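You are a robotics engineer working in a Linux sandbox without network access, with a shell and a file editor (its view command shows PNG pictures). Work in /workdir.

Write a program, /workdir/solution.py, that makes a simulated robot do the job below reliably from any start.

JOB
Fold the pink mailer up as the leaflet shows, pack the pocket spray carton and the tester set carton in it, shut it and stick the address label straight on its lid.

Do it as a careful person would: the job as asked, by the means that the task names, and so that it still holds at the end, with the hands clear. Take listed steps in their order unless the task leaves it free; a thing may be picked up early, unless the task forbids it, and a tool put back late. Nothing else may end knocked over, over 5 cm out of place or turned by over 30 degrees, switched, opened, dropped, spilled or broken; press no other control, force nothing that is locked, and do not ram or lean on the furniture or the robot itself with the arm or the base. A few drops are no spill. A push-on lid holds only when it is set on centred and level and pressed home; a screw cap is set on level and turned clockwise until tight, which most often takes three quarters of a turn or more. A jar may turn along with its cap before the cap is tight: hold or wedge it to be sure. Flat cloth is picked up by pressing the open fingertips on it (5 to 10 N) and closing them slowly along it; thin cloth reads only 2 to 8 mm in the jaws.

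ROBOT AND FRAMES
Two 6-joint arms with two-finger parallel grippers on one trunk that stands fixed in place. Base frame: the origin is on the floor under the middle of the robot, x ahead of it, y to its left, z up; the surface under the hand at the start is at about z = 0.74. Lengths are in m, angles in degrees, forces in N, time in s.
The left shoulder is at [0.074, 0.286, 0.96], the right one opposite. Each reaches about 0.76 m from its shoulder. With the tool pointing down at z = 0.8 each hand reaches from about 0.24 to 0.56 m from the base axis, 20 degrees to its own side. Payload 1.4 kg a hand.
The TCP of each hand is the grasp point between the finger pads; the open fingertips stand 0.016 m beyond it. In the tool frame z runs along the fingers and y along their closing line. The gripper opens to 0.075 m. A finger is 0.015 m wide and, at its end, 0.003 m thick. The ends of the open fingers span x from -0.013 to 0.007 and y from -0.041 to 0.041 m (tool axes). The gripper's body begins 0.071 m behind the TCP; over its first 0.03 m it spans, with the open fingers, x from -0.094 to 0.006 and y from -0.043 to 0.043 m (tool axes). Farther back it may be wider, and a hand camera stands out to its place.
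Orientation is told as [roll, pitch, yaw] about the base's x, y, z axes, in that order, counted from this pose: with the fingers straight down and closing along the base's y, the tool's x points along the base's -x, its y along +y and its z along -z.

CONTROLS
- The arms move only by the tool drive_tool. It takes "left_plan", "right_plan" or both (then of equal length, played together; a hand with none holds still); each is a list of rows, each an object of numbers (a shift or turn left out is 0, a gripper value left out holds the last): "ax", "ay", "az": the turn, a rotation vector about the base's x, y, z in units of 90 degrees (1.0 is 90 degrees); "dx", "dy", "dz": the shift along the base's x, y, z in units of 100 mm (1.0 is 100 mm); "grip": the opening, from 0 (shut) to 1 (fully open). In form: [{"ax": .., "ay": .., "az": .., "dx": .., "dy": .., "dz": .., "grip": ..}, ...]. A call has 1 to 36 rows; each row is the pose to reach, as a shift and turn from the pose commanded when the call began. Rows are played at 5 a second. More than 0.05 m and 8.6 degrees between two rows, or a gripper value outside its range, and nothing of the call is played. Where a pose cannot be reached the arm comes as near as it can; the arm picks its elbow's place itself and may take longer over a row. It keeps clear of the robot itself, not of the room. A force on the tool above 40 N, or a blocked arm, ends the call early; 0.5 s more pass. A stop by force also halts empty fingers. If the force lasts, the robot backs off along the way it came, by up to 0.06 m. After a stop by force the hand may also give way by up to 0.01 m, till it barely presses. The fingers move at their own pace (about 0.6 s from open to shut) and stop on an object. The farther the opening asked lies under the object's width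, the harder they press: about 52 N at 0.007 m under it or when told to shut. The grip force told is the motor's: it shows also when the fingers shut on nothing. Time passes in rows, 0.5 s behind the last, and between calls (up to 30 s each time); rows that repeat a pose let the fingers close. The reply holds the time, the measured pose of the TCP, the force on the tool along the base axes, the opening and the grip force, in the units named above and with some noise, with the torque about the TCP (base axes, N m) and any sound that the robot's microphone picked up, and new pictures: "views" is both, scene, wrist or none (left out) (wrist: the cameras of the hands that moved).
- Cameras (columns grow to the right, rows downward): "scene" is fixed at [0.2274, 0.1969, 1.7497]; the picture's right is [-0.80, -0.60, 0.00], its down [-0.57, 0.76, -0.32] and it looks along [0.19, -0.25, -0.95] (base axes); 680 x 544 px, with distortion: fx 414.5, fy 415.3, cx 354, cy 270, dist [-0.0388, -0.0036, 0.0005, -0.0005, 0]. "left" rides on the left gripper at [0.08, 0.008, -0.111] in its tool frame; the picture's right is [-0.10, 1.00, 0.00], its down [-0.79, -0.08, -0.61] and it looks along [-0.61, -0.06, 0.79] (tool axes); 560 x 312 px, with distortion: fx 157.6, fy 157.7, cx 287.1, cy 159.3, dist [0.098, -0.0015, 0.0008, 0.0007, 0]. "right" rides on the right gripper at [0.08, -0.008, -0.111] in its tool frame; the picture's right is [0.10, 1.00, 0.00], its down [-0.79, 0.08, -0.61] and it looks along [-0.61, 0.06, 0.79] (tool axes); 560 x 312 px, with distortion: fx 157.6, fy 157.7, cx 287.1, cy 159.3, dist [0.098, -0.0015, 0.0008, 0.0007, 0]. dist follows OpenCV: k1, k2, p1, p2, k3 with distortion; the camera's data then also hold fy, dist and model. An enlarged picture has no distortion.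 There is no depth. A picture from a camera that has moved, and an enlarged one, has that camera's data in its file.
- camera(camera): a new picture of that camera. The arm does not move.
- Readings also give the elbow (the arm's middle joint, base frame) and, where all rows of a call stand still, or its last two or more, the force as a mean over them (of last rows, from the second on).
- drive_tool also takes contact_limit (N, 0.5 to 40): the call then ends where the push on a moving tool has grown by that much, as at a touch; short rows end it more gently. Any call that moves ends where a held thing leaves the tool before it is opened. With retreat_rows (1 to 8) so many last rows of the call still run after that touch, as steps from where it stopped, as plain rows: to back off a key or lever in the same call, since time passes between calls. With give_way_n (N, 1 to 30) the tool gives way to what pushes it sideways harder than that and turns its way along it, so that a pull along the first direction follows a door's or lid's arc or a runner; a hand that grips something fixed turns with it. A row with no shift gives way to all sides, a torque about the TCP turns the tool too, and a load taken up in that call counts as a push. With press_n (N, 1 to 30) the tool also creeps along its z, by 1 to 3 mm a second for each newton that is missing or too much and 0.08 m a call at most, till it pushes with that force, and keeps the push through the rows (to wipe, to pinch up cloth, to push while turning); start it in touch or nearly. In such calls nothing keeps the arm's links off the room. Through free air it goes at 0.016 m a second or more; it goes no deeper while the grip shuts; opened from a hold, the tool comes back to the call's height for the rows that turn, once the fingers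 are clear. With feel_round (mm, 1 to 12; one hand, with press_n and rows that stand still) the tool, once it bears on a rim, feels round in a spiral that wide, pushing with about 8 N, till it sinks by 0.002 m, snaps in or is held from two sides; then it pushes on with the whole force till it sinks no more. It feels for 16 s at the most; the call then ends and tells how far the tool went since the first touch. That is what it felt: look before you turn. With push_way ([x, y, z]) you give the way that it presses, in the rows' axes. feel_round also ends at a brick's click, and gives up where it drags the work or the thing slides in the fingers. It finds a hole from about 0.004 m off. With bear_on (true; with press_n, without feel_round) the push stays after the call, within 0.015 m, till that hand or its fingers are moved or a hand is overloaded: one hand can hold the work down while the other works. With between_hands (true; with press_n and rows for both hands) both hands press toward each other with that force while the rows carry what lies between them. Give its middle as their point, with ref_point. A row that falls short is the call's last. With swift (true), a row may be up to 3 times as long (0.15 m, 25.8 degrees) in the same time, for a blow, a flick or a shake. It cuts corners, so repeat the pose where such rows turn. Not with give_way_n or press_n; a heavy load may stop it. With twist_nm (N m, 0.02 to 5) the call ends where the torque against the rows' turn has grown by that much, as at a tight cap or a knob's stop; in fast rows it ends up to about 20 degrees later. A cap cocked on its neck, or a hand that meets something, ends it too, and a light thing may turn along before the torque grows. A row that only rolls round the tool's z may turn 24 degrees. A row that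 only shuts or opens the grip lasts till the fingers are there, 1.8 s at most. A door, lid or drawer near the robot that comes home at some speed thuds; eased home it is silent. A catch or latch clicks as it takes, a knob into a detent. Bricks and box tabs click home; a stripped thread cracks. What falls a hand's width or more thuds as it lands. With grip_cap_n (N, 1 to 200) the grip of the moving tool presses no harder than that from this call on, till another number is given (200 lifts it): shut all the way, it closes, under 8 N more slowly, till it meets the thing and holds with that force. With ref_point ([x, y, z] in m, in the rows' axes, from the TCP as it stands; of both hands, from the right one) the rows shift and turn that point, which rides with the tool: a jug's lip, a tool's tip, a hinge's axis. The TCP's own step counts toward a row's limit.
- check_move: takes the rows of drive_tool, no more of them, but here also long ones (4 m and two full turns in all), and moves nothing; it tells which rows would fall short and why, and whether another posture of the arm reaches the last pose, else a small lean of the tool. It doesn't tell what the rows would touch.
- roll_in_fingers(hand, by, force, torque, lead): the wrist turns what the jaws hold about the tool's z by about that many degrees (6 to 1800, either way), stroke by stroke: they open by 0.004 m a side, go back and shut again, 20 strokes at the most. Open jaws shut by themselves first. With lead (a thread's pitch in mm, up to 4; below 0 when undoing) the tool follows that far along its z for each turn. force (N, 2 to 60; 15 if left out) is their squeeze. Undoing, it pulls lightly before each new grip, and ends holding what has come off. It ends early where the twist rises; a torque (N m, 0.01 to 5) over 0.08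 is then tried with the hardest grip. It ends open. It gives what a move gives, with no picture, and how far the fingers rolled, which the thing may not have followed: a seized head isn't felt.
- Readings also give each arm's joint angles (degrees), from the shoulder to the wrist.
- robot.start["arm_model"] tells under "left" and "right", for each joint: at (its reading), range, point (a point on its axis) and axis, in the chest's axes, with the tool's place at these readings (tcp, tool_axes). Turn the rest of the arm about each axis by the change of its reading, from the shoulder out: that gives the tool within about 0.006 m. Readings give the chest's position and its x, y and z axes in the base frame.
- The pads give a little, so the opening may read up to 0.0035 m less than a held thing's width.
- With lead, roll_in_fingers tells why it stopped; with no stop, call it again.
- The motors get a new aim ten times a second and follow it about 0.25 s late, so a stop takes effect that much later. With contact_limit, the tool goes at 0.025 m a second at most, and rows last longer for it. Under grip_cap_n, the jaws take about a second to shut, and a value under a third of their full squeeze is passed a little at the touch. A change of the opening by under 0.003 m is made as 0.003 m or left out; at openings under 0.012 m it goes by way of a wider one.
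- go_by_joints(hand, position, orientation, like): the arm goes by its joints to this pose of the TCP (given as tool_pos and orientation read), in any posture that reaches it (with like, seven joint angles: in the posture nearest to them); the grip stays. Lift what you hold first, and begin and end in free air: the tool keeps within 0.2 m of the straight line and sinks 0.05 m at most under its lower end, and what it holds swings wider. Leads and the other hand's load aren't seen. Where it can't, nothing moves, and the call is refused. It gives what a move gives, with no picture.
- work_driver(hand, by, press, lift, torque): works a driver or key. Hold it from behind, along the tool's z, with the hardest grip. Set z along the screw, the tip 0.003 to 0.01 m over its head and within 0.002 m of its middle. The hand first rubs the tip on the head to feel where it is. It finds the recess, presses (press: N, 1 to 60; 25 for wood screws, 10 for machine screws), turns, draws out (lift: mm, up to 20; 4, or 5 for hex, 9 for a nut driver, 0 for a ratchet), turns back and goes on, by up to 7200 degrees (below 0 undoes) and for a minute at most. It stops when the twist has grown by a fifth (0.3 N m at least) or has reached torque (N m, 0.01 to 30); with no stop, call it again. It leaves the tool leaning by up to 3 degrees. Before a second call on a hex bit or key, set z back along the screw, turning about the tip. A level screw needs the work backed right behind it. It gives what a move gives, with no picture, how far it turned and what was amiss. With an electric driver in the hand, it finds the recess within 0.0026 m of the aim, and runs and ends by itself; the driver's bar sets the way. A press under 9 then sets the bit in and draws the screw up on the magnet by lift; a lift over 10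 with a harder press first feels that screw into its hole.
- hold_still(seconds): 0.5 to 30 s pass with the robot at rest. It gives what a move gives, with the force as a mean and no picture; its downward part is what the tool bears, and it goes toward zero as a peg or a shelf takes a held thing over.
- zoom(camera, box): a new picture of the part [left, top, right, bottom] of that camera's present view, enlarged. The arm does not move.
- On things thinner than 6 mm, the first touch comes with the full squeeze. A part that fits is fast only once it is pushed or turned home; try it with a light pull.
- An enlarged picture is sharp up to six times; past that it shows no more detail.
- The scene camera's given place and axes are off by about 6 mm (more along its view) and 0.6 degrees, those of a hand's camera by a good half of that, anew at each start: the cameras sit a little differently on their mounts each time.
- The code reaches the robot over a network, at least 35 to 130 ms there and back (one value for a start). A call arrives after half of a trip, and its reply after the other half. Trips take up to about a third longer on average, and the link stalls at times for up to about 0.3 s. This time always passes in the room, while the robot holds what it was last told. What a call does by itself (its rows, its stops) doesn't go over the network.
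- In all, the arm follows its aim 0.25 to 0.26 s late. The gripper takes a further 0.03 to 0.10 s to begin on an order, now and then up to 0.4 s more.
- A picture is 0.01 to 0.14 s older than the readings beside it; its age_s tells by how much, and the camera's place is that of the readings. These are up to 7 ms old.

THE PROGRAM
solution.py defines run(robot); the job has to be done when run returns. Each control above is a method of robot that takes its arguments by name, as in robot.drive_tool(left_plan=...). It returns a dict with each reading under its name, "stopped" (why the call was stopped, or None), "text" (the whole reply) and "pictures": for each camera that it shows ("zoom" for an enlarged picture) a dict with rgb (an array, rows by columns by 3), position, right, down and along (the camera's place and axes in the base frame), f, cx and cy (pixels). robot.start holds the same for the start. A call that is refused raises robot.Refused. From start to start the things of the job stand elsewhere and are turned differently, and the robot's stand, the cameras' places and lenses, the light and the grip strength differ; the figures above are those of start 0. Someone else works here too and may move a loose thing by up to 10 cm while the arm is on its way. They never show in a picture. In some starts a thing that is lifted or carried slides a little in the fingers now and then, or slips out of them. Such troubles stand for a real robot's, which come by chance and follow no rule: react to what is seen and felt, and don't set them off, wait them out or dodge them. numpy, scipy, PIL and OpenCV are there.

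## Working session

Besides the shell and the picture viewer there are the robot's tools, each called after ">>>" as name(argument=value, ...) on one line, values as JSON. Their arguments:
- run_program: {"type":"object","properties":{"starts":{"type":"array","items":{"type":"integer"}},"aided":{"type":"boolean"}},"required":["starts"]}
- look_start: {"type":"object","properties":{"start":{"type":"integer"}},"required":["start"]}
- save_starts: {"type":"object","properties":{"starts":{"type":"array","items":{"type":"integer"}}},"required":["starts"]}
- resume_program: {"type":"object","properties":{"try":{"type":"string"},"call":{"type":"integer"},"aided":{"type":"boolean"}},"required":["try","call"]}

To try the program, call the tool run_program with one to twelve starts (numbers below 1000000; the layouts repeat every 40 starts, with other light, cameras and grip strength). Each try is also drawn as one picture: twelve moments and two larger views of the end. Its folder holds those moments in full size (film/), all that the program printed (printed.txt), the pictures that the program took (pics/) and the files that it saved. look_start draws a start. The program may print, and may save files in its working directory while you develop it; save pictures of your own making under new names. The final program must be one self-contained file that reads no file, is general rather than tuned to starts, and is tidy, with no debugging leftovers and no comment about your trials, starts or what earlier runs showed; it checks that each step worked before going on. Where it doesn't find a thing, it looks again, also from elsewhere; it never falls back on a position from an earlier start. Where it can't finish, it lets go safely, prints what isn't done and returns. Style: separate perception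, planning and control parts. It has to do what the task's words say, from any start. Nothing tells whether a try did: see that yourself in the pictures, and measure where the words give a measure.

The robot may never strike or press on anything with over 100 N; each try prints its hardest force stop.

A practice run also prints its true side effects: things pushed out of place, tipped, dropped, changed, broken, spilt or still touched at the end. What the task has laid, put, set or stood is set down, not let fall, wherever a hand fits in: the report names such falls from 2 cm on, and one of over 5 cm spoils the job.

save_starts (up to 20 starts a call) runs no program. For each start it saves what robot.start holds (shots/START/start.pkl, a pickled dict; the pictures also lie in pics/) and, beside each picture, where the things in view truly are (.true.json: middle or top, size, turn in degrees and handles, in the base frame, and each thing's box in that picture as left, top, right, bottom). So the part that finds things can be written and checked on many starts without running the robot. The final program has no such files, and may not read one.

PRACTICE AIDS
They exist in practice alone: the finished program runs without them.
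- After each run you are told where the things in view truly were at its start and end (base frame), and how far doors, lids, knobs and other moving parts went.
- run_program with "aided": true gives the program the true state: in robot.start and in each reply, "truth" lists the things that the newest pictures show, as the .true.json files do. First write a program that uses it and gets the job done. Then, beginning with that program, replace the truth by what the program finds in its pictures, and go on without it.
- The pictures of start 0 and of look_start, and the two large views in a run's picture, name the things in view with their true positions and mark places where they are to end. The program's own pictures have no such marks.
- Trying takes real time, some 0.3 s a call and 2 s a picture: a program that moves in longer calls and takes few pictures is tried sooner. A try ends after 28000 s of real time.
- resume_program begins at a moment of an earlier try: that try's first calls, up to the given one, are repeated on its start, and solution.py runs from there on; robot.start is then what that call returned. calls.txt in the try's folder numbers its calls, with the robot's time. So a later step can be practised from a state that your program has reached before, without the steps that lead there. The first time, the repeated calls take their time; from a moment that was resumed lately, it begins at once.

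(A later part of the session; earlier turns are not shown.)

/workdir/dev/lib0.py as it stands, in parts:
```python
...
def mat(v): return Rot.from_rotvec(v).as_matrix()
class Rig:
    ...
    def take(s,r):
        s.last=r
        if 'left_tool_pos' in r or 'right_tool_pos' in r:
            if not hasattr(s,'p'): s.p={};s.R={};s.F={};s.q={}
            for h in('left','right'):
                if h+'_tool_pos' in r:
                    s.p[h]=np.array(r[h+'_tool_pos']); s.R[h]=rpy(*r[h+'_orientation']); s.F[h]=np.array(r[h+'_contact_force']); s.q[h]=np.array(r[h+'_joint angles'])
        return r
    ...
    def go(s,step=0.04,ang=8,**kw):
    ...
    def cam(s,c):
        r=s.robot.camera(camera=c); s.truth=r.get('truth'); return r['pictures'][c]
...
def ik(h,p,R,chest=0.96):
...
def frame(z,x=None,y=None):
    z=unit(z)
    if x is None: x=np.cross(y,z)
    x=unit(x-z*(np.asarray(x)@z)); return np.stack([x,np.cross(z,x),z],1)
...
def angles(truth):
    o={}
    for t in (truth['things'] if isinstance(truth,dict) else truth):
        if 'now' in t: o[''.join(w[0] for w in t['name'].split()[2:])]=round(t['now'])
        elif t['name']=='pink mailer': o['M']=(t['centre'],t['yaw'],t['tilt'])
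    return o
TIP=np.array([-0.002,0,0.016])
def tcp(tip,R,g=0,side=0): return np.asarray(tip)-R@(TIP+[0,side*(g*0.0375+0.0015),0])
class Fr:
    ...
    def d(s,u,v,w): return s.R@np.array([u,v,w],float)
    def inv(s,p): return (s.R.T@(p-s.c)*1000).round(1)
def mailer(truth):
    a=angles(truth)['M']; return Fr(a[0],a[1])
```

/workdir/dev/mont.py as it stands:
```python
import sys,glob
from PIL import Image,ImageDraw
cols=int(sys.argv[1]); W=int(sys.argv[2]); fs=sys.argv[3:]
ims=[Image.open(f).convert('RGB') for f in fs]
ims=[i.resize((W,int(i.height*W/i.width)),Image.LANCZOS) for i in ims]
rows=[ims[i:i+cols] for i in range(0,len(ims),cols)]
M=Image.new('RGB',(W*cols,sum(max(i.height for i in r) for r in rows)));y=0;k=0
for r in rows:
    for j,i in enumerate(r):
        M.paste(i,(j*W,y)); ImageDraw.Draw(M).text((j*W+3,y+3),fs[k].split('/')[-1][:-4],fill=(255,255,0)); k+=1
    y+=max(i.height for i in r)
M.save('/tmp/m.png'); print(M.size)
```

View /tmp/m.png

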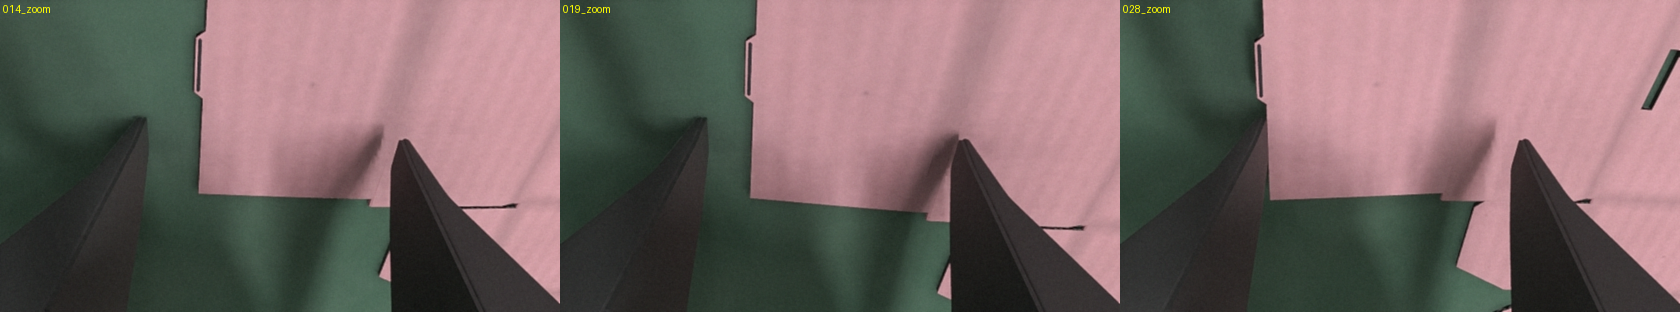

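```bash
cd /workdir; cat > dev/e1.py <<'E'
def run(robot):
    r=Rig(robot); M=mailer(robot.start['truth'])
    def st(tag,h='right',side=1):
        print(tag,'tip',M.inv(r.p[h]+r.R[h]@(TIP+[0,side*(r.last[h+'_finger_gap']/2+0.0015),0])),'err',(M.R.T@(r.p[h]-r.cp[h])*1000).round(0),'F',(M.R.T@r.F[h]).round(0),{k:v for k,v in angles(r.last['truth']).items() if v!=0 and k!='M'})
    RL=frame(M.d(0.5,0.0,-1),x=M.d(-1,0,0))
    RR=frame(M.d(-0.15,0.15,-1),x=M.d(1,0,0))
    sd=-1 if (M.R.T@RR[:,1])[1]>0 else 1
    print(ik('right',tcp(M(30,-120,0),RR,1,sd),RR),ik('left',tcp(M(-115,-20,0),RL),RL))
    r.go(left=[(tcp(M(-115,-20,60),RL),RL,0)],right=[(tcp(M(35,-122,60),RR,1,sd),RR,1)])
    r.go(left=[(tcp(M(-115,-20,-20),RL),RL,0)],step=0.01); st('L','left',0)
    r.cam('scene')
    def to(u,v,w,g=1,step=0.004,R=RR): r.go(right=[(tcp(M(u,v,w),R,g,sd),R,g)],step=step)
    to(35,-122,-2,step=0.01);st('down',side=sd)
    to(35,-98,-2);st('in',side=sd)
    to(35,-98,10);st('up',side=sd)
    to(35,-95,25);st('up',side=sd)
    to(35,-85,35);st('up',side=sd)
    to(35,-125,35);st('back',side=sd)
    to(35,-100,15);st('in',side=sd)
    to(35,-70,30);st('in',side=sd)
    to(35,-45,40);st('in',side=sd)
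    to(35,-125,40);st('back',side=sd)
    r.take(robot.hold_still(seconds=5));st('5s',side=sd)
    to(35,-100,25);to(35,-45,40);st('in',side=sd)
    to(35,-20,35);st('in',side=sd)
    to(35,-125,40);st('back',side=sd)
    r.take(robot.hold_still(seconds=5));st('5s',side=sd)
    to(35,-100,30);to(35,-45,40);to(35,-20,35);to(35,-5,15);st('in',side=sd)
    to(35,-5,-2);st('in',side=sd)
    to(35,-45,45);to(35,-125,40);st('back',side=sd)
    r.take(robot.hold_still(seconds=5));st('5s',side=sd)
    r.take(robot.hold_still(seconds=30));st('30s',side=sd)
    print(angles(r.last['truth']))
E
cat dev/lib0.py dev/e1.py > solution.py
```

```text
(no output)
```

>>> run_program(starts=[7], aided=true)

```text
start 7: the program ran to its end; ended at 107 s after 28 calls; force stops 0; side effects: order box left side is still touched; picture: runs/009_start7/film.png
truly, at the start (base frame, m): pink mailer middle [0.374, 0.027, 0.741], turned -110.0 degrees; pocket spray carton middle [0.369, 0.295, 0.749], turned -34.0 degrees; pink mailer inside top [0.378, 0.025, 0.742], turned -110.0 degrees; tester set carton middle [0.517, 0.297, 0.748], turned -145.0 degrees; address label middle [0.433, -0.366, 0.815], turned -95.0 degrees; pink mailer left front ear middle [0.335, 0.153, 0.741], turned to -0.0 degrees (shut 90.0, open 0.0); pink mailer left wall top middle [0.424, 0.167, 0.741], turned to -0.0 degrees (shut 90.0, open 0.0); pink mailer left inner wall middle [0.434, 0.196, 0.741], turned to -0.0 degrees (shut 90.0, open 0.0); pink mailer left outer wall middle [0.413, 0.136, 0.741], turned to -0.0 degrees (shut 90.0, open 0.0); pink mailer right front ear middle [0.264, -0.047, 0.741], turned to -0.0 degrees (shut 90.0, open 0.0); pink mailer right wall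 top middle [0.324, -0.114, 0.741], turned to -0.0 degrees (shut 90.0, open 0.0); pink mailer right outer wall middle [0.335, -0.083, 0.741], turned to -0.0 degrees (shut 90.0, open 0.0); pink mailer right inner wall middle [0.314, -0.143, 0.741], turned to -0.0 degrees (shut 90.0, open 0.0); pink mailer front wall middle [0.298, 0.053, 0.741], turned to 0.0 degrees (shut 90.0, open 0.0); pink mailer left back ear middle [0.484, 0.101, 0.741], turned to 0.0 degrees (shut 90.0, open 0.0); pink mailer right back ear middle [0.413, -0.1, 0.741], turned to 0.0 degrees (shut 90.0, open 0.0)
truly, at the end (base frame, m): pink mailer middle [0.377, 0.024, 0.741], turned -109.0 degrees; pocket spray carton middle [0.369, 0.295, 0.749], turned -34.0 degrees; pink mailer inside top [0.381, 0.023, 0.743], turned -109.0 degrees; tester set carton middle [0.517, 0.297, 0.748], turned -145.0 degrees; address label middle [0.433, -0.366, 0.815], turned -95.0 degrees; pink mailer left outer wall middle [0.414, 0.135, 0.741], turned to -0.1 degrees (shut 90.0, open 0.0); pink mailer left wall top middle [0.425, 0.165, 0.741], turned to 0.6 degrees (shut 90.0, open 0.0); pink mailer left inner wall middle [0.435, 0.195, 0.742], turned to -0.0 degrees (shut 90.0, open 0.0); pink mailer left front ear middle [0.336, 0.151, 0.742], turned to 0.3 degrees (shut 90.0, open 0.0); pink mailer front wall middle [0.301, 0.05, 0.742], turned to 0.8 degrees (shut 90.0, open 0.0); pink mailer right front ear middle [0.269, -0.051, 0.742], turned to -0.0 degrees (shut 90.0, open 0.0); pink mailer left back ear middle [0.486, 0.1, 0.741], turned to 0.3 degrees (shut 90.0, open 0.0); pink mailer right outer wall middle [0.34, -0.086, 0.741], turned to -0.0 degrees (shut 90.0, open 0.0); pink mailer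 right wall top middle [0.33, -0.116, 0.741], turned to -0.0 degrees (shut 90.0, open 0.0); pink mailer back wall middle [0.454, -0.001, 0.741], turned to -0.0 degrees (shut 90.0, open 0.0); pink mailer right inner wall middle [0.32, -0.146, 0.741], turned to 0.0 degrees (shut 90.0, open 0.0)
truly, parts that move: pink mailer left front ear turns from 90 (shut) to 0 (open) degrees: -0 at the start, -0 to 0.3 on the way, 0.3 at the end; pink mailer left wall top turns from 90 (shut) to 0 (open) degrees: -0 at the start, -0 to 0.6 on the way, 0.6 at the end; pink mailer left inner wall turns from 90 (shut) to 0 (open) degrees: -0 at the start, -0 to -0 on the way, -0 at the end; pink mailer left outer wall turns from 90 (shut) to 0 (open) degrees: -0 at the start, -0.1 to 0.1 on the way, -0.1 at the end; pink mailer right front ear turns from 90 (shut) to 0 (open) degrees: -0 at the start, -0 to -0 on the way, -0 at the end; pink mailer right wall top turns from 90 (shut) to 0 (open) degrees: -0 at the start, -0 to -0 on the way, -0 at the end; pink mailer right outer wall turns from 90 (shut) to 0 (open) degrees: -0 at the start, -0 to -0 on the way, -0 at the end; pink mailer right inner wall turns from 90 (shut) to 0 (open) degrees: -0 at the start, -0 to -0 on the way, 0 at the end
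[ 59.4825  41.4395 100.2707  28.3714  83.253  -11.734 ] [ 18.4942  38.4774 108.0072  34.2683 116.5552 -91.6834]
L tip [-114.1  -18.2    4.1] err [ 1.  2. 24.] F [-1. -4. 14.] {}
down tip [  34.  -121.4    3.1] err [-1.  1.  5.] F [0. 1. 4.] {}
in tip [  34.5 -114.7    3.1] err [ -1. -16.   3.] F [ 3. -4.  3.] {'lwt': 1}
up tip [  36.5 -107.4    5.3] err [ 1. -9. -6.] F [-3. -0. -2.] {'lwt': 1, 'fw': 1}
up tip [ 35.8 -99.4  21.4] err [ 1. -4. -4.] F [-2. -1. -0.] {'lwt': 1, 'fw': 1}
up tip [ 35.7 -90.1  31.5] err [ 1. -5. -4.] F [-0. -0. -1.] {'lwt': 1, 'fw': 1}
back tip [  36.5 -124.6   33. ] err [ 1.  0. -2.] F [-1.  0. -1.] {'lwt': 1, 'fw': 1}
in tip [  35.7 -100.5   15.8] err [ 1. -1.  1.] F [ 2. -1.  0.] {'lwt': 1, 'fw': 1}
in tip [ 34.7 -70.4  28. ] err [-0. -1. -2.] F [ 1. -1. -1.] {'lwt': 1, 'fw': 1}
in tip [ 36.3 -46.1  38.2] err [ 1. -1. -2.] F [ 4. -2.  0.] {'lwt': 1, 'fw': 1}
back tip [  35.4 -124.    38.2] err [ 0.  1. -2.] F [-2.  1. -0.] {'lwt': 1, 'fw': 1}
5s tip [  35.4 -124.1   38.3] err [ 0.  1. -2.] F [-1.  0. -0.] {'lwt': 1, 'fw': 1}
in tip [ 33.6 -45.6  40.7] err [-1. -1.  1.] F [ 6. -3.  0.] {'lwt': 1, 'fw': 1}
in tip [ 35.4 -21.   35.9] err [ 1. -1.  1.] F [ 2. -0. -0.] {'lwt': 1, 'fw': 1}
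back tip [  34.8 -125.9   37.7] err [-0. -1. -2.] F [0. 1. 1.] {'lwt': 1, 'fw': 1}
5s tip [  34.9 -125.7   37.8] err [-0. -1. -2.] F [-1.  0. -0.] {'lwt': 1, 'fw': 1}
in tip [35.9 -6.4 15.5] err [ 1. -2.  1.] F [ 1. -1. -0.] {'lwt': 1, 'fw': 1}
in tip [33.8 -5.1  4.2] err [-1. -0.  6.] F [1. 0. 3.] {'lwt': 1, 'fw': 1}
back tip [  35.7 -124.2   38.1] err [ 1.  1. -2.] F [0. 0. 0.] {'lwt': 1, 'fw': 1}
5s tip [  35.6 -124.2   38.3] err [ 1.  1. -2.] F [-1.  1.  0.] {'lwt': 1, 'fw': 1}
30s tip [  35.7 -124.5   38.5] err [ 1.  1. -2.] F [0. 1. 0.] {'lwt': 1, 'fw': 1}
{'M': ([0.377, 0.024, 0.741], -109.0, 0), 'low': 0, 'lwt': 1, 'liw': 0, 'lfe': 0, 'fw': 1, 'rfe': 0, 'lbe': 0, 'row': 0, 'rwt': 0, 'bw': 0, 'riw': 0}
```

```bash
cd /workdir; cat runs/009*/printed.txt | head -8
```

```text
[ 59.4825  41.4395 100.2707  28.3714  83.253  -11.734 ] [ 18.4942  38.4774 108.0072  34.2683 116.5552 -91.6834]
L tip [-114.1  -18.2    4.1] err [ 1.  2. 24.] F [-1. -4. 14.] {}
down tip [  34.  -121.4    3.1] err [-1.  1.  5.] F [0. 1. 4.] {}
in tip [  34.5 -114.7    3.1] err [ -1. -16.   3.] F [ 3. -4.  3.] {'lwt': 1}
up tip [  36.5 -107.4    5.3] err [ 1. -9. -6.] F [-3. -0. -2.] {'lwt': 1, 'fw': 1}
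up tip [ 35.8 -99.4  21.4] err [ 1. -4. -4.] F [-2. -1. -0.] {'lwt': 1, 'fw': 1}
up tip [ 35.7 -90.1  31.5] err [ 1. -5. -4.] F [-0. -0. -1.] {'lwt': 1, 'fw': 1}
back tip [  36.5 -124.6   33. ] err [ 1.  0. -2.] F [-1.  0. -1.] {'lwt': 1, 'fw': 1}
```

```bash
cd /workdir; python3 - <<'E'
s=open('dev/e1.py').read()
s=s.replace("RL=frame(M.d(0.5,0.0,-1),x=M.d(-1,0,0))","RL=frame(M.d(0.5,-0.1,-1),x=M.d(-1,0,0))").replace("M(-115,-20,","M(20,100,").replace("M(20,100,-20)","M(20,100,-25)")
s=s.replace("""    to(35,-98,-2);st('in',side=sd)
    to(35,-98,10);st('up',side=sd)
    to(35,-95,25);st('up',side=sd)
    to(35,-85,35);st('up',side=sd)
""","""    to(35,-100,0);st('in',side=sd)
    to(35,-85,0);st('in',side=sd)
    to(35,-85,8);st('up',side=sd)
    to(35,-85,16);st('up',side=sd)
    to(35,-85,25);st('up',side=sd)
    to(35,-85,35);st('up',side=sd)
    if angles(r.last['truth'])['fw']<5: return
""").replace("step=0.004,R=RR","step=0.008,R=RR").replace("seconds=30","seconds=15")
open('dev/e1.py','w').write(s)
E
cat dev/lib0.py dev/e1.py > solution.py
```

```text
(no output)
```

>>> run_program(starts=[7], aided=true)

```text
start 7: the program ran to its end; ended at 12 s after 10 calls; force stops 0; side effects: none; picture: runs/010_start7/film.png
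truly, at the start (base frame, m): pink mailer middle [0.374, 0.027, 0.741], turned -110.0 degrees; pocket spray carton middle [0.369, 0.295, 0.749], turned -34.0 degrees; pink mailer inside top [0.378, 0.025, 0.742], turned -110.0 degrees; tester set carton middle [0.517, 0.297, 0.748], turned -145.0 degrees; address label middle [0.433, -0.366, 0.815], turned -95.0 degrees; pink mailer left front ear middle [0.335, 0.153, 0.741], turned to -0.0 degrees (shut 90.0, open 0.0); pink mailer left wall top middle [0.424, 0.167, 0.741], turned to -0.0 degrees (shut 90.0, open 0.0); pink mailer left inner wall middle [0.434, 0.196, 0.741], turned to -0.0 degrees (shut 90.0, open 0.0); pink mailer left outer wall middle [0.413, 0.136, 0.741], turned to -0.0 degrees (shut 90.0, open 0.0); pink mailer right front ear middle [0.264, -0.047, 0.741], turned to -0.0 degrees (shut 90.0, open 0.0); pink mailer right wall top middle [0.324, -0.114, 0.741], turned to -0.0 degrees (shut 90.0, open 0.0); pink mailer right outer wall middle [0.335, -0.083, 0.741], turned to -0.0 degrees (shut 90.0, open 0.0); pink mailer right inner wall middle [0.314, -0.143, 0.741], turned to -0.0 degrees (shut 90.0, open 0.0); pink mailer front wall middle [0.298, 0.053, 0.741], turned to 0.0 degrees (shut 90.0, open 0.0); pink mailer left back ear middle [0.484, 0.101, 0.741], turned to 0.0 degrees (shut 90.0, open 0.0); pink mailer right back ear middle [0.413, -0.1, 0.741], turned to 0.0 degrees (shut 90.0, open 0.0)
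truly, at the end (base frame, m): pink mailer middle [0.392, 0.021, 0.741], turned -108.0 degrees; pocket spray carton middle [0.369, 0.295, 0.749], turned -34.0 degrees; pink mailer inside top [0.396, 0.02, 0.743], turned -108.0 degrees; tester set carton middle [0.517, 0.297, 0.748], turned -145.0 degrees; address label middle [0.433, -0.366, 0.815], turned -95.0 degrees; pink mailer front wall middle [0.316, 0.045, 0.741], turned to -0.0 degrees (shut 90.0, open 0.0); pink mailer back wall middle [0.469, -0.003, 0.741], turned to 0.0 degrees (shut 90.0, open 0.0); pink mailer right front ear middle [0.285, -0.057, 0.741], turned to 0.0 degrees (shut 90.0, open 0.0); pink mailer lid middle [0.545, -0.027, 0.741], turned to 0.0 degrees (shut 90.0, open 0.0); pink mailer right outer wall middle [0.357, -0.09, 0.741], turned to 0.0 degrees (shut 90.0, open 0.0); pink mailer left back ear middle [0.5, 0.099, 0.741], turned to 0.0 degrees (shut 90.0, open 0.0); pink mailer right back ear middle [0.436, -0.104, 0.741], turned to 0.0 degrees (shut 90.0, open 0.0); pink mailer right wall top middle [0.348, -0.121, 0.741], turned to -0.0 degrees (shut 90.0, open 0.0); pink mailer left front ear middle [0.349, 0.146, 0.741], turned to 0.0 degrees (shut 90.0, open 0.0); pink mailer left lid wing middle [0.575, 0.067, 0.741], turned to 0.0 degrees (shut 90.0, open 0.0); pink mailer left outer wall middle [0.428, 0.132, 0.741], turned to -0.0 degrees (shut 90.0, open 0.0)
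truly, parts that move: pink mailer left front ear turns from 90 (shut) to 0 (open) degrees: -0 at the start, -0 to -0 on the way, 0 at the end; pink mailer left wall top turns from 90 (shut) to 0 (open) degrees: -0 at the start, -0 to -0 on the way, -0 at the end; pink mailer left inner wall turns from 90 (shut) to 0 (open) degrees: -0 at the start, -0 to -0 on the way, -0 at the end; pink mailer left outer wall turns from 90 (shut) to 0 (open) degrees: -0 at the start, -0 to -0 on the way, -0 at the end; pink mailer right front ear turns from 90 (shut) to 0 (open) degrees: -0 at the start, -0 to -0 on the way, 0 at the end; pink mailer right wall top turns from 90 (shut) to 0 (open) degrees: -0 at the start, -0 to -0 on the way, -0 at the end; pink mailer right outer wall turns from 90 (shut) to 0 (open) degrees: -0 at the start, -0 to -0 on the way, 0 at the end; pink mailer right inner wall turns from 90 (shut) to 0 (open) degrees: -0 at the start, -0 to -0 on the way, -0 at the end
[ 59.4825  41.4395 100.2707  28.3714  83.253  -11.734 ] [ 33.9349  72.5665  41.3241  64.7716 116.9865 -74.401 ]
L tip [ 9.7 93.5 72.2] err [-10.  -7.  97.] F [-1. -4. -0.] {}
down tip [  34.5 -121.1    3.2] err [-0.  1.  5.] F [1. 1. 4.] {}
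in tip [  35.2 -112.6    2.9] err [ -0. -12.   1.] F [ 1. -2.  2.] {}
in tip [ 36.9 -93.2   2.9] err [ 2. -8.  2.] F [ 3. -3.  2.] {}
up tip [ 37.5 -90.8   4.2] err [ 2. -5. -4.] F [-0.  0. -0.] {}
up tip [ 35.8 -89.   14.2] err [ 1. -4. -2.] F [ 1. -1. -2.] {}
up tip [ 35.2 -89.1  22.5] err [ 0. -4. -3.] F [-2.  1. -2.] {}
up tip [ 35.8 -88.5  31.3] err [ 1. -3. -4.] F [-0. -0. -2.] {}
```

```bash
cd /workdir; ls runs/010*/film; cat runs/010*/calls.txt; python3 dev/mont.py 2 600 runs/010*/film/0[37]* 
```

```text
00_0s.png
01_0s.png
02_4s.png
03_4s.png
04_4s.png
05_4s.png
06_9s.png
07_9s.png
08_9s.png
09_9s.png
10_12s.png
11_12s.png
1 3.4 s drive_tool
2 4.1 s drive_tool
3 4.2 s camera
4 6.2 s drive_tool
5 7.3 s drive_tool
6 8.2 s drive_tool
7 9.2 s drive_tool
8 10.2 s drive_tool
9 11.1 s drive_tool
10 12.0 s drive_tool
(1200, 375)
```

View /tmp/m.png

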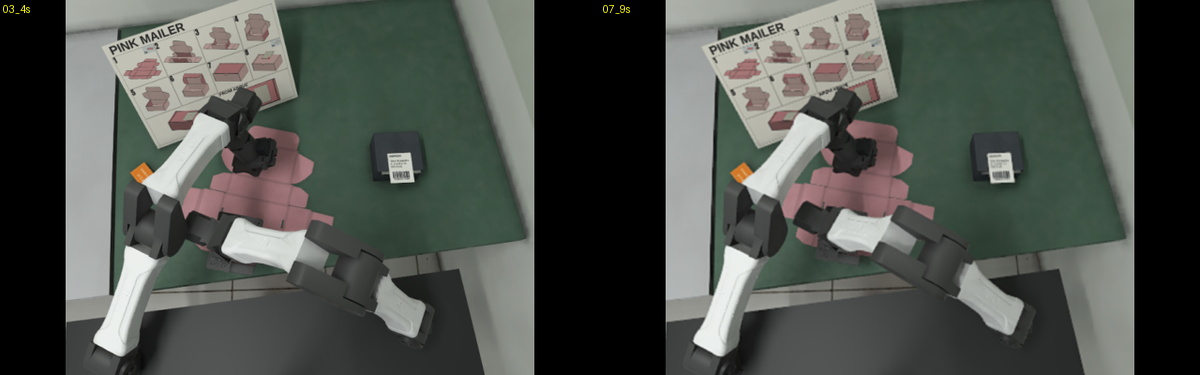

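```bash
cd /workdir; python3 - <<'E'
s=open('dev/e1.py').read()
s=s.replace("RR=frame(M.d(-0.15,0.15,-1),x=M.d(1,0,0))","RR=frame(M.d(-0.7,0.2,-1),x=M.d(1,0,0))").replace("M(20,100,","M(35,70,").replace("M.d(0.5,-0.1,-1)","M.d(0.7,-0.1,-1)")
s=s.replace("    r.cam('scene')\n","    print([l for l in r.last['text'].split('\\n') if not l.startswith(('left','right','chest'))]);r.cam('scene')\n")
open('dev/e1.py','w').write(s)
E
cat dev/lib0.py dev/e1.py > solution.py
```

```text
(no output)
```

>>> run_program(starts=[7], aided=true)

```text
start 7: the program ran to its end; ended at 14 s after 10 calls; force stops 1, the hardest at 40 N; side effects: none; picture: runs/011_start7/film.png
truly, at the start (base frame, m): pink mailer middle [0.374, 0.027, 0.741], turned -110.0 degrees; pocket spray carton middle [0.369, 0.295, 0.749], turned -34.0 degrees; pink mailer inside top [0.378, 0.025, 0.742], turned -110.0 degrees; tester set carton middle [0.517, 0.297, 0.748], turned -145.0 degrees; address label middle [0.433, -0.366, 0.815], turned -95.0 degrees; pink mailer left front ear middle [0.335, 0.153, 0.741], turned to -0.0 degrees (shut 90.0, open 0.0); pink mailer left wall top middle [0.424, 0.167, 0.741], turned to -0.0 degrees (shut 90.0, open 0.0); pink mailer left inner wall middle [0.434, 0.196, 0.741], turned to -0.0 degrees (shut 90.0, open 0.0); pink mailer left outer wall middle [0.413, 0.136, 0.741], turned to -0.0 degrees (shut 90.0, open 0.0); pink mailer right front ear middle [0.264, -0.047, 0.741], turned to -0.0 degrees (shut 90.0, open 0.0); pink mailer right wall top middle [0.324, -0.114, 0.741], turned to -0.0 degrees (shut 90.0, open 0.0); pink mailer right outer wall middle [0.335, -0.083, 0.741], turned to -0.0 degrees (shut 90.0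, open 0.0); pink mailer right inner wall middle [0.314, -0.143, 0.741], turned to -0.0 degrees (shut 90.0, open 0.0); pink mailer front wall middle [0.298, 0.053, 0.741], turned to 0.0 degrees (shut 90.0, open 0.0); pink mailer left back ear middle [0.484, 0.101, 0.741], turned to 0.0 degrees (shut 90.0, open 0.0); pink mailer right back ear middle [0.413, -0.1, 0.741], turned to 0.0 degrees (shut 90.0, open 0.0)
truly, at the end (base frame, m): pink mailer middle [0.392, 0.021, 0.741], turned -108.0 degrees; pocket spray carton middle [0.369, 0.295, 0.749], turned -34.0 degrees; pink mailer inside top [0.396, 0.019, 0.743], turned -108.0 degrees; tester set carton middle [0.517, 0.297, 0.748], turned -145.0 degrees; address label middle [0.433, -0.366, 0.815], turned -95.0 degrees; pink mailer back wall middle [0.469, -0.004, 0.741], turned to 0.0 degrees (shut 90.0, open 0.0); pink mailer front wall middle [0.316, 0.045, 0.741], turned to -0.0 degrees (shut 90.0, open 0.0); pink mailer right front ear middle [0.284, -0.057, 0.741], turned to 0.0 degrees (shut 90.0, open 0.0); pink mailer right back ear middle [0.434, -0.105, 0.741], turned to 0.0 degrees (shut 90.0, open 0.0); pink mailer lid middle [0.544, -0.029, 0.741], turned to 0.0 degrees (shut 90.0, open 0.0); pink mailer right outer wall middle [0.356, -0.09, 0.741], turned to -0.0 degrees (shut 90.0, open 0.0); pink mailer left back ear middle [0.5, 0.098, 0.741], turned to 0.0 degrees (shut 90.0, open 0.0); pink mailer right wall top middle [0.346, -0.121, 0.741], turned to 0.0 degrees (shut 90.0, open 0.0); pink mailer right lid wing middle [0.514, -0.123, 0.741], turned to 0.0 degrees (shut 90.0, open 0.0); pink mailer left outer wall middle [0.428, 0.131, 0.741], turned to 0.0 degrees (shut 90.0, open 0.0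); pink mailer left lid wing middle [0.575, 0.065, 0.741], turned to 0.0 degrees (shut 90.0, open 0.0)
truly, parts that move: pink mailer left front ear turns from 90 (shut) to 0 (open) degrees: -0 at the start, -0 to -0 on the way, 0 at the end; pink mailer left wall top turns from 90 (shut) to 0 (open) degrees: -0 at the start, -0 to -0 on the way, -0 at the end; pink mailer left inner wall turns from 90 (shut) to 0 (open) degrees: -0 at the start, -0 to -0 on the way, -0 at the end; pink mailer left outer wall turns from 90 (shut) to 0 (open) degrees: -0 at the start, -0 to -0 on the way, 0 at the end; pink mailer right front ear turns from 90 (shut) to 0 (open) degrees: -0 at the start, -0 to -0 on the way, 0 at the end; pink mailer right wall top turns from 90 (shut) to 0 (open) degrees: -0 at the start, -0 to -0 on the way, 0 at the end; pink mailer right outer wall turns from 90 (shut) to 0 (open) degrees: -0 at the start, -0 to -0 on the way, -0 at the end; pink mailer right inner wall turns from 90 (shut) to 0 (open) degrees: -0 at the start, -0 to -0 on the way, -0 at the end
[ 57.9751  28.5737 133.1863 -17.7512  87.6937 -16.2927] [ 33.5435  61.6723  65.1878  49.3234 125.0839 -73.4555]
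L tip [35.7 72.6  6.9] err [ 1.  2. 32.] F [-3. -5. 10.] {}
['time_s: 5.8']
STOPPED stopped in row 7 (right hand): the force on the tool passed its limit at 40 N (the readings are from after the stop); the commanded pose is now the measured one
down tip [  34.3 -121.     6.8] err [0. 0. 0.] F [ 1. -1.  0.] {}
in tip [  34.7 -118.8    6.4] err [ -1. -17.   4.] F [ 5. -5.  9.] {}
in tip [  34.5 -107.3    6.6] err [ -2. -21.   4.] F [ 4. -4.  6.] {}
up tip [ 35.6 -96.5   7. ] err [  0. -11.  -2.] F [-0. -1.  0.] {}
up tip [ 35.3 -90.4  14.6] err [ 0. -5. -2.] F [ 4. -1. -1.] {}
up tip [ 35.8 -87.7  23. ] err [ 1. -3. -2.] F [-0.  0. -1.] {}
up tip [ 36.  -86.2  31.3] err [ 1. -1. -4.] F [-1. -0. -3.] {}
```

```bash
cd /workdir; python3 - <<'E'
s=open('dev/e1.py').read()
s=s.replace("to(35,-122,-2,step=0.01)","to(35,-122,18,step=0.01);to(35,-122,2,step=0.002)")
s=s.replace("r.go(left=[(tcp(M(35,70,-25),RL),RL,0)],step=0.01)","r.go(left=[(tcp(M(35,70,18),RL),RL,0)],step=0.01);r.go(left=[(tcp(M(35,70,-25),RL),RL,0)],step=0.003)")
s=s.replace("to(35,-100,0)","to(35,-100,4)").replace("to(35,-85,0)","to(35,-85,4)").replace("to(35,-85,8)","to(35,-85,10)")
open('dev/e1.py','w').write(s)
E
cat dev/lib0.py dev/e1.py > solution.py
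```

```text
(no output)
```

>>> run_program(starts=[7], aided=true)

```text
start 7: the program ran to its end; ended at 18 s after 12 calls; force stops 0; side effects: order box front is still touched; order box back is still touched; picture: runs/012_start7/film.png
truly, at the start (base frame, m): pink mailer middle [0.374, 0.027, 0.741], turned -110.0 degrees; pocket spray carton middle [0.369, 0.295, 0.749], turned -34.0 degrees; pink mailer inside top [0.378, 0.025, 0.742], turned -110.0 degrees; tester set carton middle [0.517, 0.297, 0.748], turned -145.0 degrees; address label middle [0.433, -0.366, 0.815], turned -95.0 degrees; pink mailer left front ear middle [0.335, 0.153, 0.741], turned to -0.0 degrees (shut 90.0, open 0.0); pink mailer left wall top middle [0.424, 0.167, 0.741], turned to -0.0 degrees (shut 90.0, open 0.0); pink mailer left inner wall middle [0.434, 0.196, 0.741], turned to -0.0 degrees (shut 90.0, open 0.0); pink mailer left outer wall middle [0.413, 0.136, 0.741], turned to -0.0 degrees (shut 90.0, open 0.0); pink mailer right front ear middle [0.264, -0.047, 0.741], turned to -0.0 degrees (shut 90.0, open 0.0); pink mailer right wall top middle [0.324, -0.114, 0.741], turned to -0.0 degrees (shut 90.0, open 0.0); pink mailer right outer wall middle [0.335, -0.083, 0.741], turned to -0.0 degrees (shut 90.0, open 0.0); pink mailer right inner wall middle [0.314, -0.143, 0.741], turned to -0.0 degrees (shut 90.0, open 0.0); pink mailer front wall middle [0.298, 0.053, 0.741], turned to 0.0 degrees (shut 90.0, open 0.0); pink mailer left back ear middle [0.484, 0.101, 0.741], turned to 0.0 degrees (shut 90.0, open 0.0); pink mailer right back ear middle [0.413, -0.1, 0.741], turned to 0.0 degrees (shut 90.0, open 0.0)
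truly, at the end (base frame, m): pink mailer middle [0.382, 0.018, 0.748], turned -109.0 degrees; pocket spray carton middle [0.369, 0.295, 0.749], turned -34.0 degrees; pink mailer inside top [0.386, 0.017, 0.748], turned -109.0 degrees; tester set carton middle [0.517, 0.297, 0.748], turned -145.0 degrees; address label middle [0.433, -0.366, 0.815], turned -95.0 degrees; pink mailer back wall middle [0.458, -0.008, 0.741], turned to 7.1 degrees (shut 90.0, open 0.0); pink mailer front wall middle [0.307, 0.043, 0.759], turned to 2.1 degrees (shut 90.0, open 0.0); pink mailer right front ear middle [0.274, -0.058, 0.758], turned to 0.0 degrees (shut 90.0, open 0.0); pink mailer lid middle [0.533, -0.033, 0.741], turned to 0.0 degrees (shut 90.0, open 0.0); pink mailer right back ear middle [0.423, -0.108, 0.741], turned to 0.1 degrees (shut 90.0, open 0.0); pink mailer right outer wall middle [0.345, -0.092, 0.748], turned to 0.1 degrees (shut 90.0, open 0.0); pink mailer left back ear middle [0.491, 0.094, 0.741], turned to 0.1 degrees (shut 90.0, open 0.0); pink mailer right lid wing middle [0.502, -0.127, 0.741], turned to 0.0 degrees (shut 90.0, open 0.0); pink mailer right wall top middle [0.335, -0.123, 0.748], turned to 0.0 degrees (shut 90.0, open 0.0); pink mailer left lid wing middle [0.565, 0.061, 0.741], turned to 0.1 degrees (shut 90.0, open 0.0); pink mailer left outer wall middle [0.419, 0.129, 0.748], turned to 0.1 degrees (shut 90.0, open 0.0)
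truly, parts that move: pink mailer left front ear turns from 90 (shut) to 0 (open) degrees: -0 at the start, -0 to -0 on the way, -0 at the end; pink mailer left wall top turns from 90 (shut) to 0 (open) degrees: -0 at the start, -0 to -0 on the way, -0 at the end; pink mailer left inner wall turns from 90 (shut) to 0 (open) degrees: -0 at the start, -0 to -0 on the way, -0 at the end; pink mailer left outer wall turns from 90 (shut) to 0 (open) degrees: -0 at the start, -0 to 0.1 on the way, 0.1 at the end; pink mailer right front ear turns from 90 (shut) to 0 (open) degrees: -0 at the start, -0 to -0 on the way, 0 at the end; pink mailer right wall top turns from 90 (shut) to 0 (open) degrees: -0 at the start, -0 to -0 on the way, 0 at the end; pink mailer right outer wall turns from 90 (shut) to 0 (open) degrees: -0 at the start, -0 to 0.1 on the way, 0.1 at the end; pink mailer right inner wall turns from 90 (shut) to 0 (open) degrees: -0 at the start, -0 to -0 on the way, -0 at the end
[ 57.9751  28.5737 133.1863 -17.7512  87.6937 -16.2927] [ 33.5435  61.6723  65.1878  49.3234 125.0839 -73.4555]
L tip [34.5 71.5  7.2] err [-1.  1. 32.] F [-3. -3. 11.] {}
['time_s: 8.6']
down tip [  34.1 -120.9    6.6] err [-1.  1.  5.] F [ 1. -1.  5.] {}
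in tip [  34.5 -111.5    6.6] err [ -1. -11.   1.] F [ 2. -2.  4.] {}
in tip [  35.7 -106.4    6.7] err [ -0. -20.   0.] F [ 3. -5.  4.] {}
up tip [  37.2 -103.9    7. ] err [  1. -18.  -5.] F [-0. -2. -1.] {}
up tip [  39.7 -101.     9.6] err [  4. -15.  -8.] F [-2.  0. -3.] {'bw': 1}
up tip [ 40.4 -99.8  19. ] err [  4. -14.  -8.] F [-0. -2. -3.] {'bw': 4, 'fw': 1}
up tip [ 40.5 -98.8  28.8] err [  4. -13.  -8.] F [ 1. -2. -2.] {'bw': 7, 'fw': 2}
```

```bash
cd /workdir; python3 - <<'E'
s=open('dev/e1.py').read()
s=s.replace("M(35,70,","M(15,35,").replace("['fw']<5","['fw']<3")
open('dev/e1.py','w').write(s)
E
cat dev/lib0.py dev/e1.py > solution.py
```

```text
(no output)
```

>>> run_program(starts=[7], aided=true)

```text
start 7: the program ran to its end; ended at 18 s after 12 calls; force stops 0; side effects: order box is still touched; picture: runs/013_start7/film.png
truly, at the start (base frame, m): pink mailer middle [0.374, 0.027, 0.741], turned -110.0 degrees; pocket spray carton middle [0.369, 0.295, 0.749], turned -34.0 degrees; pink mailer inside top [0.378, 0.025, 0.742], turned -110.0 degrees; tester set carton middle [0.517, 0.297, 0.748], turned -145.0 degrees; address label middle [0.433, -0.366, 0.815], turned -95.0 degrees; pink mailer left front ear middle [0.335, 0.153, 0.741], turned to -0.0 degrees (shut 90.0, open 0.0); pink mailer left wall top middle [0.424, 0.167, 0.741], turned to -0.0 degrees (shut 90.0, open 0.0); pink mailer left inner wall middle [0.434, 0.196, 0.741], turned to -0.0 degrees (shut 90.0, open 0.0); pink mailer left outer wall middle [0.413, 0.136, 0.741], turned to -0.0 degrees (shut 90.0, open 0.0); pink mailer right front ear middle [0.264, -0.047, 0.741], turned to -0.0 degrees (shut 90.0, open 0.0); pink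 mailer right wall top middle [0.324, -0.114, 0.741], turned to -0.0 degrees (shut 90.0, open 0.0); pink mailer right outer wall middle [0.335, -0.083, 0.741], turned to -0.0 degrees (shut 90.0, open 0.0); pink mailer right inner wall middle [0.314, -0.143, 0.741], turned to -0.0 degrees (shut 90.0, open 0.0); pink mailer front wall middle [0.298, 0.053, 0.741], turned to 0.0 degrees (shut 90.0, open 0.0); pink mailer left back ear middle [0.484, 0.101, 0.741], turned to 0.0 degrees (shut 90.0, open 0.0); pink mailer right back ear middle [0.413, -0.1, 0.741], turned to 0.0 degrees (shut 90.0, open 0.0)
truly, at the end (base frame, m): pink mailer middle [0.379, 0.02, 0.741], turned -108.0 degrees; pocket spray carton middle [0.369, 0.295, 0.749], turned -34.0 degrees; pink mailer inside top [0.383, 0.019, 0.742], turned -108.0 degrees; tester set carton middle [0.517, 0.297, 0.748], turned -145.0 degrees; address label middle [0.433, -0.366, 0.815], turned -95.0 degrees; pink mailer back wall middle [0.456, -0.004, 0.741], turned to 0.0 degrees (shut 90.0, open 0.0); pink mailer front wall middle [0.303, 0.044, 0.742], turned to 0.7 degrees (shut 90.0, open 0.0); pink mailer right front ear middle [0.272, -0.058, 0.742], turned to 0.0 degrees (shut 90.0, open 0.0); pink mailer left back ear middle [0.487, 0.098, 0.741], turned to 0.0 degrees (shut 90.0, open 0.0); pink mailer right outer wall middle [0.344, -0.091, 0.741], turned to 0.0 degrees (shut 90.0, open 0.0); pink mailer left outer wall middle [0.415, 0.131, 0.741], turned to 0.0 degrees (shut 90.0, open 0.0); pink mailer right back ear middle [0.423, -0.105, 0.741], turned to 0.0 degrees (shut 90.0, open 0.0); pink mailer lid middle [0.532, -0.028, 0.741], turned to -0.0 degrees (shut 90.0, open 0.0); pink mailer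 right wall top middle [0.335, -0.122, 0.741], turned to -0.0 degrees (shut 90.0, open 0.0); pink mailer left wall top middle [0.424, 0.162, 0.741], turned to -0.0 degrees (shut 90.0, open 0.0); pink mailer left front ear middle [0.336, 0.145, 0.742], turned to 0.0 degrees (shut 90.0, open 0.0)
truly, parts that move: pink mailer left front ear turns from 90 (shut) to 0 (open) degrees: -0 at the start, -0 to -0 on the way, 0 at the end; pink mailer left wall top turns from 90 (shut) to 0 (open) degrees: -0 at the start, -0 to -0 on the way, -0 at the end; pink mailer left inner wall turns from 90 (shut) to 0 (open) degrees: -0 at the start, -0 to -0 on the way, -0 at the end; pink mailer left outer wall turns from 90 (shut) to 0 (open) degrees: -0 at the start, -0 to -0 on the way, 0 at the end; pink mailer right front ear turns from 90 (shut) to 0 (open) degrees: -0 at the start, -0 to -0 on the way, 0 at the end; pink mailer right wall top turns from 90 (shut) to 0 (open) degrees: -0 at the start, -0 to -0 on the way, -0 at the end; pink mailer right outer wall turns from 90 (shut) to 0 (open) degrees: -0 at the start, -0 to -0 on the way, 0 at the end; pink mailer right inner wall turns from 90 (shut) to 0 (open) degrees: -0 at the start, -0 to -0 on the way, -0 at the end
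[ 57.9751  28.5737 133.1863 -17.7512  87.6937 -16.2927] [ 32.1136  53.3279  81.7981  42.0618 125.1666 -75.2009]
L tip [15.2 36.4  6.3] err [-0.  1. 31.] F [-3. -3. 13.] {}
['time_s: 8.5']
down tip [  33.6 -121.3    6.5] err [-1.  1.  5.] F [ 2. -0.  5.] {}
in tip [  34.6 -113.4    6.6] err [ -1. -12.   1.] F [ 5. -5.  6.] {}
in tip [  35.3 -109.6    6.5] err [ -1. -23.  -0.] F [ 2. -4.  3.] {}
up tip [  37.3 -106.7    6.9] err [  1. -20.  -6.] F [ 1. -3. -1.] {}
up tip [  39.9 -103.8    9.6] err [  4. -17.  -8.] F [ 1. -2. -2.] {'fw': 2}
up tip [ 37.5 -92.6  22.5] err [ 2. -7. -3.] F [-0. -1. -2.] {'fw': 1}
up tip [ 35.1 -89.   33.2] err [ 0. -4. -2.] F [ 0. -0. -1.] {'fw': 1}
```

```bash
cd /workdir; cat > dev/e1.py <<'E'
def run(robot):
    r=Rig(robot); M=mailer(robot.start['truth'])
    def st(tag,h='right',side=-1):
        print(tag,'tip',M.inv(r.p[h]+r.R[h]@(TIP+[0,side*(r.last[h+'_finger_gap']/2+0.0015),0])),'err',(M.R.T@(r.p[h]-r.cp[h])*1000).round(0),'F',(M.R.T@r.F[h]).round(0),{k:v for k,v in angles(r.last['truth']).items() if v!=0 and k!='M'})
    RL=frame(M.d(0.6,0.2,-1),x=[-1,1,0])
    def RR(a): return mat(M.d(0,1,0)*np.radians(a))@frame(M.d(0,0.3,-1),y=M.d(1,0,0)*-1)
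    def to(u,w,a=10,g=1,step=0.008,v=22): r.go(right=[(tcp(M(u,v,w),RR(a),g,-1),RR(a),g)],step=step)
    r.go(left=[(tcp(M(20,20,60),RL),RL,0)],right=[(tcp(M(218,22,60),RR(10),1,-1),RR(10),1)])
    r.go(left=[(tcp(M(20,20,18),RL),RL,0)],step=0.01);r.go(left=[(tcp(M(20,20,-25),RL),RL,0)],step=0.003); st('L','left',0)
    r.cam('scene')
    to(218,15);to(218,-2,step=0.002);st('down')
    to(200,-1);st('in')
    to(180,0);st('in')
    to(180,15);st('up')
    to(178,35,15);st('up')
    to(170,50,25);st('up')
    to(160,60,30);st('up')
    to(215,60,30);st('back')
    to(215,20,30);to(160,25,30);st('in')
    to(120,35,30);st('in')
    to(100,40,20);st('in')
    to(200,45,20);st('back')
    to(130,30,20);to(75,42,20);st('in')
    to(200,45,20);st('back')
    r.take(robot.hold_still(seconds=5));st('5s')
    r.take(robot.hold_still(seconds=15));st('20s')
    print(angles(r.last['truth']))
E
cat dev/lib0.py dev/e1.py > solution.py
```

```text
(no output)
```

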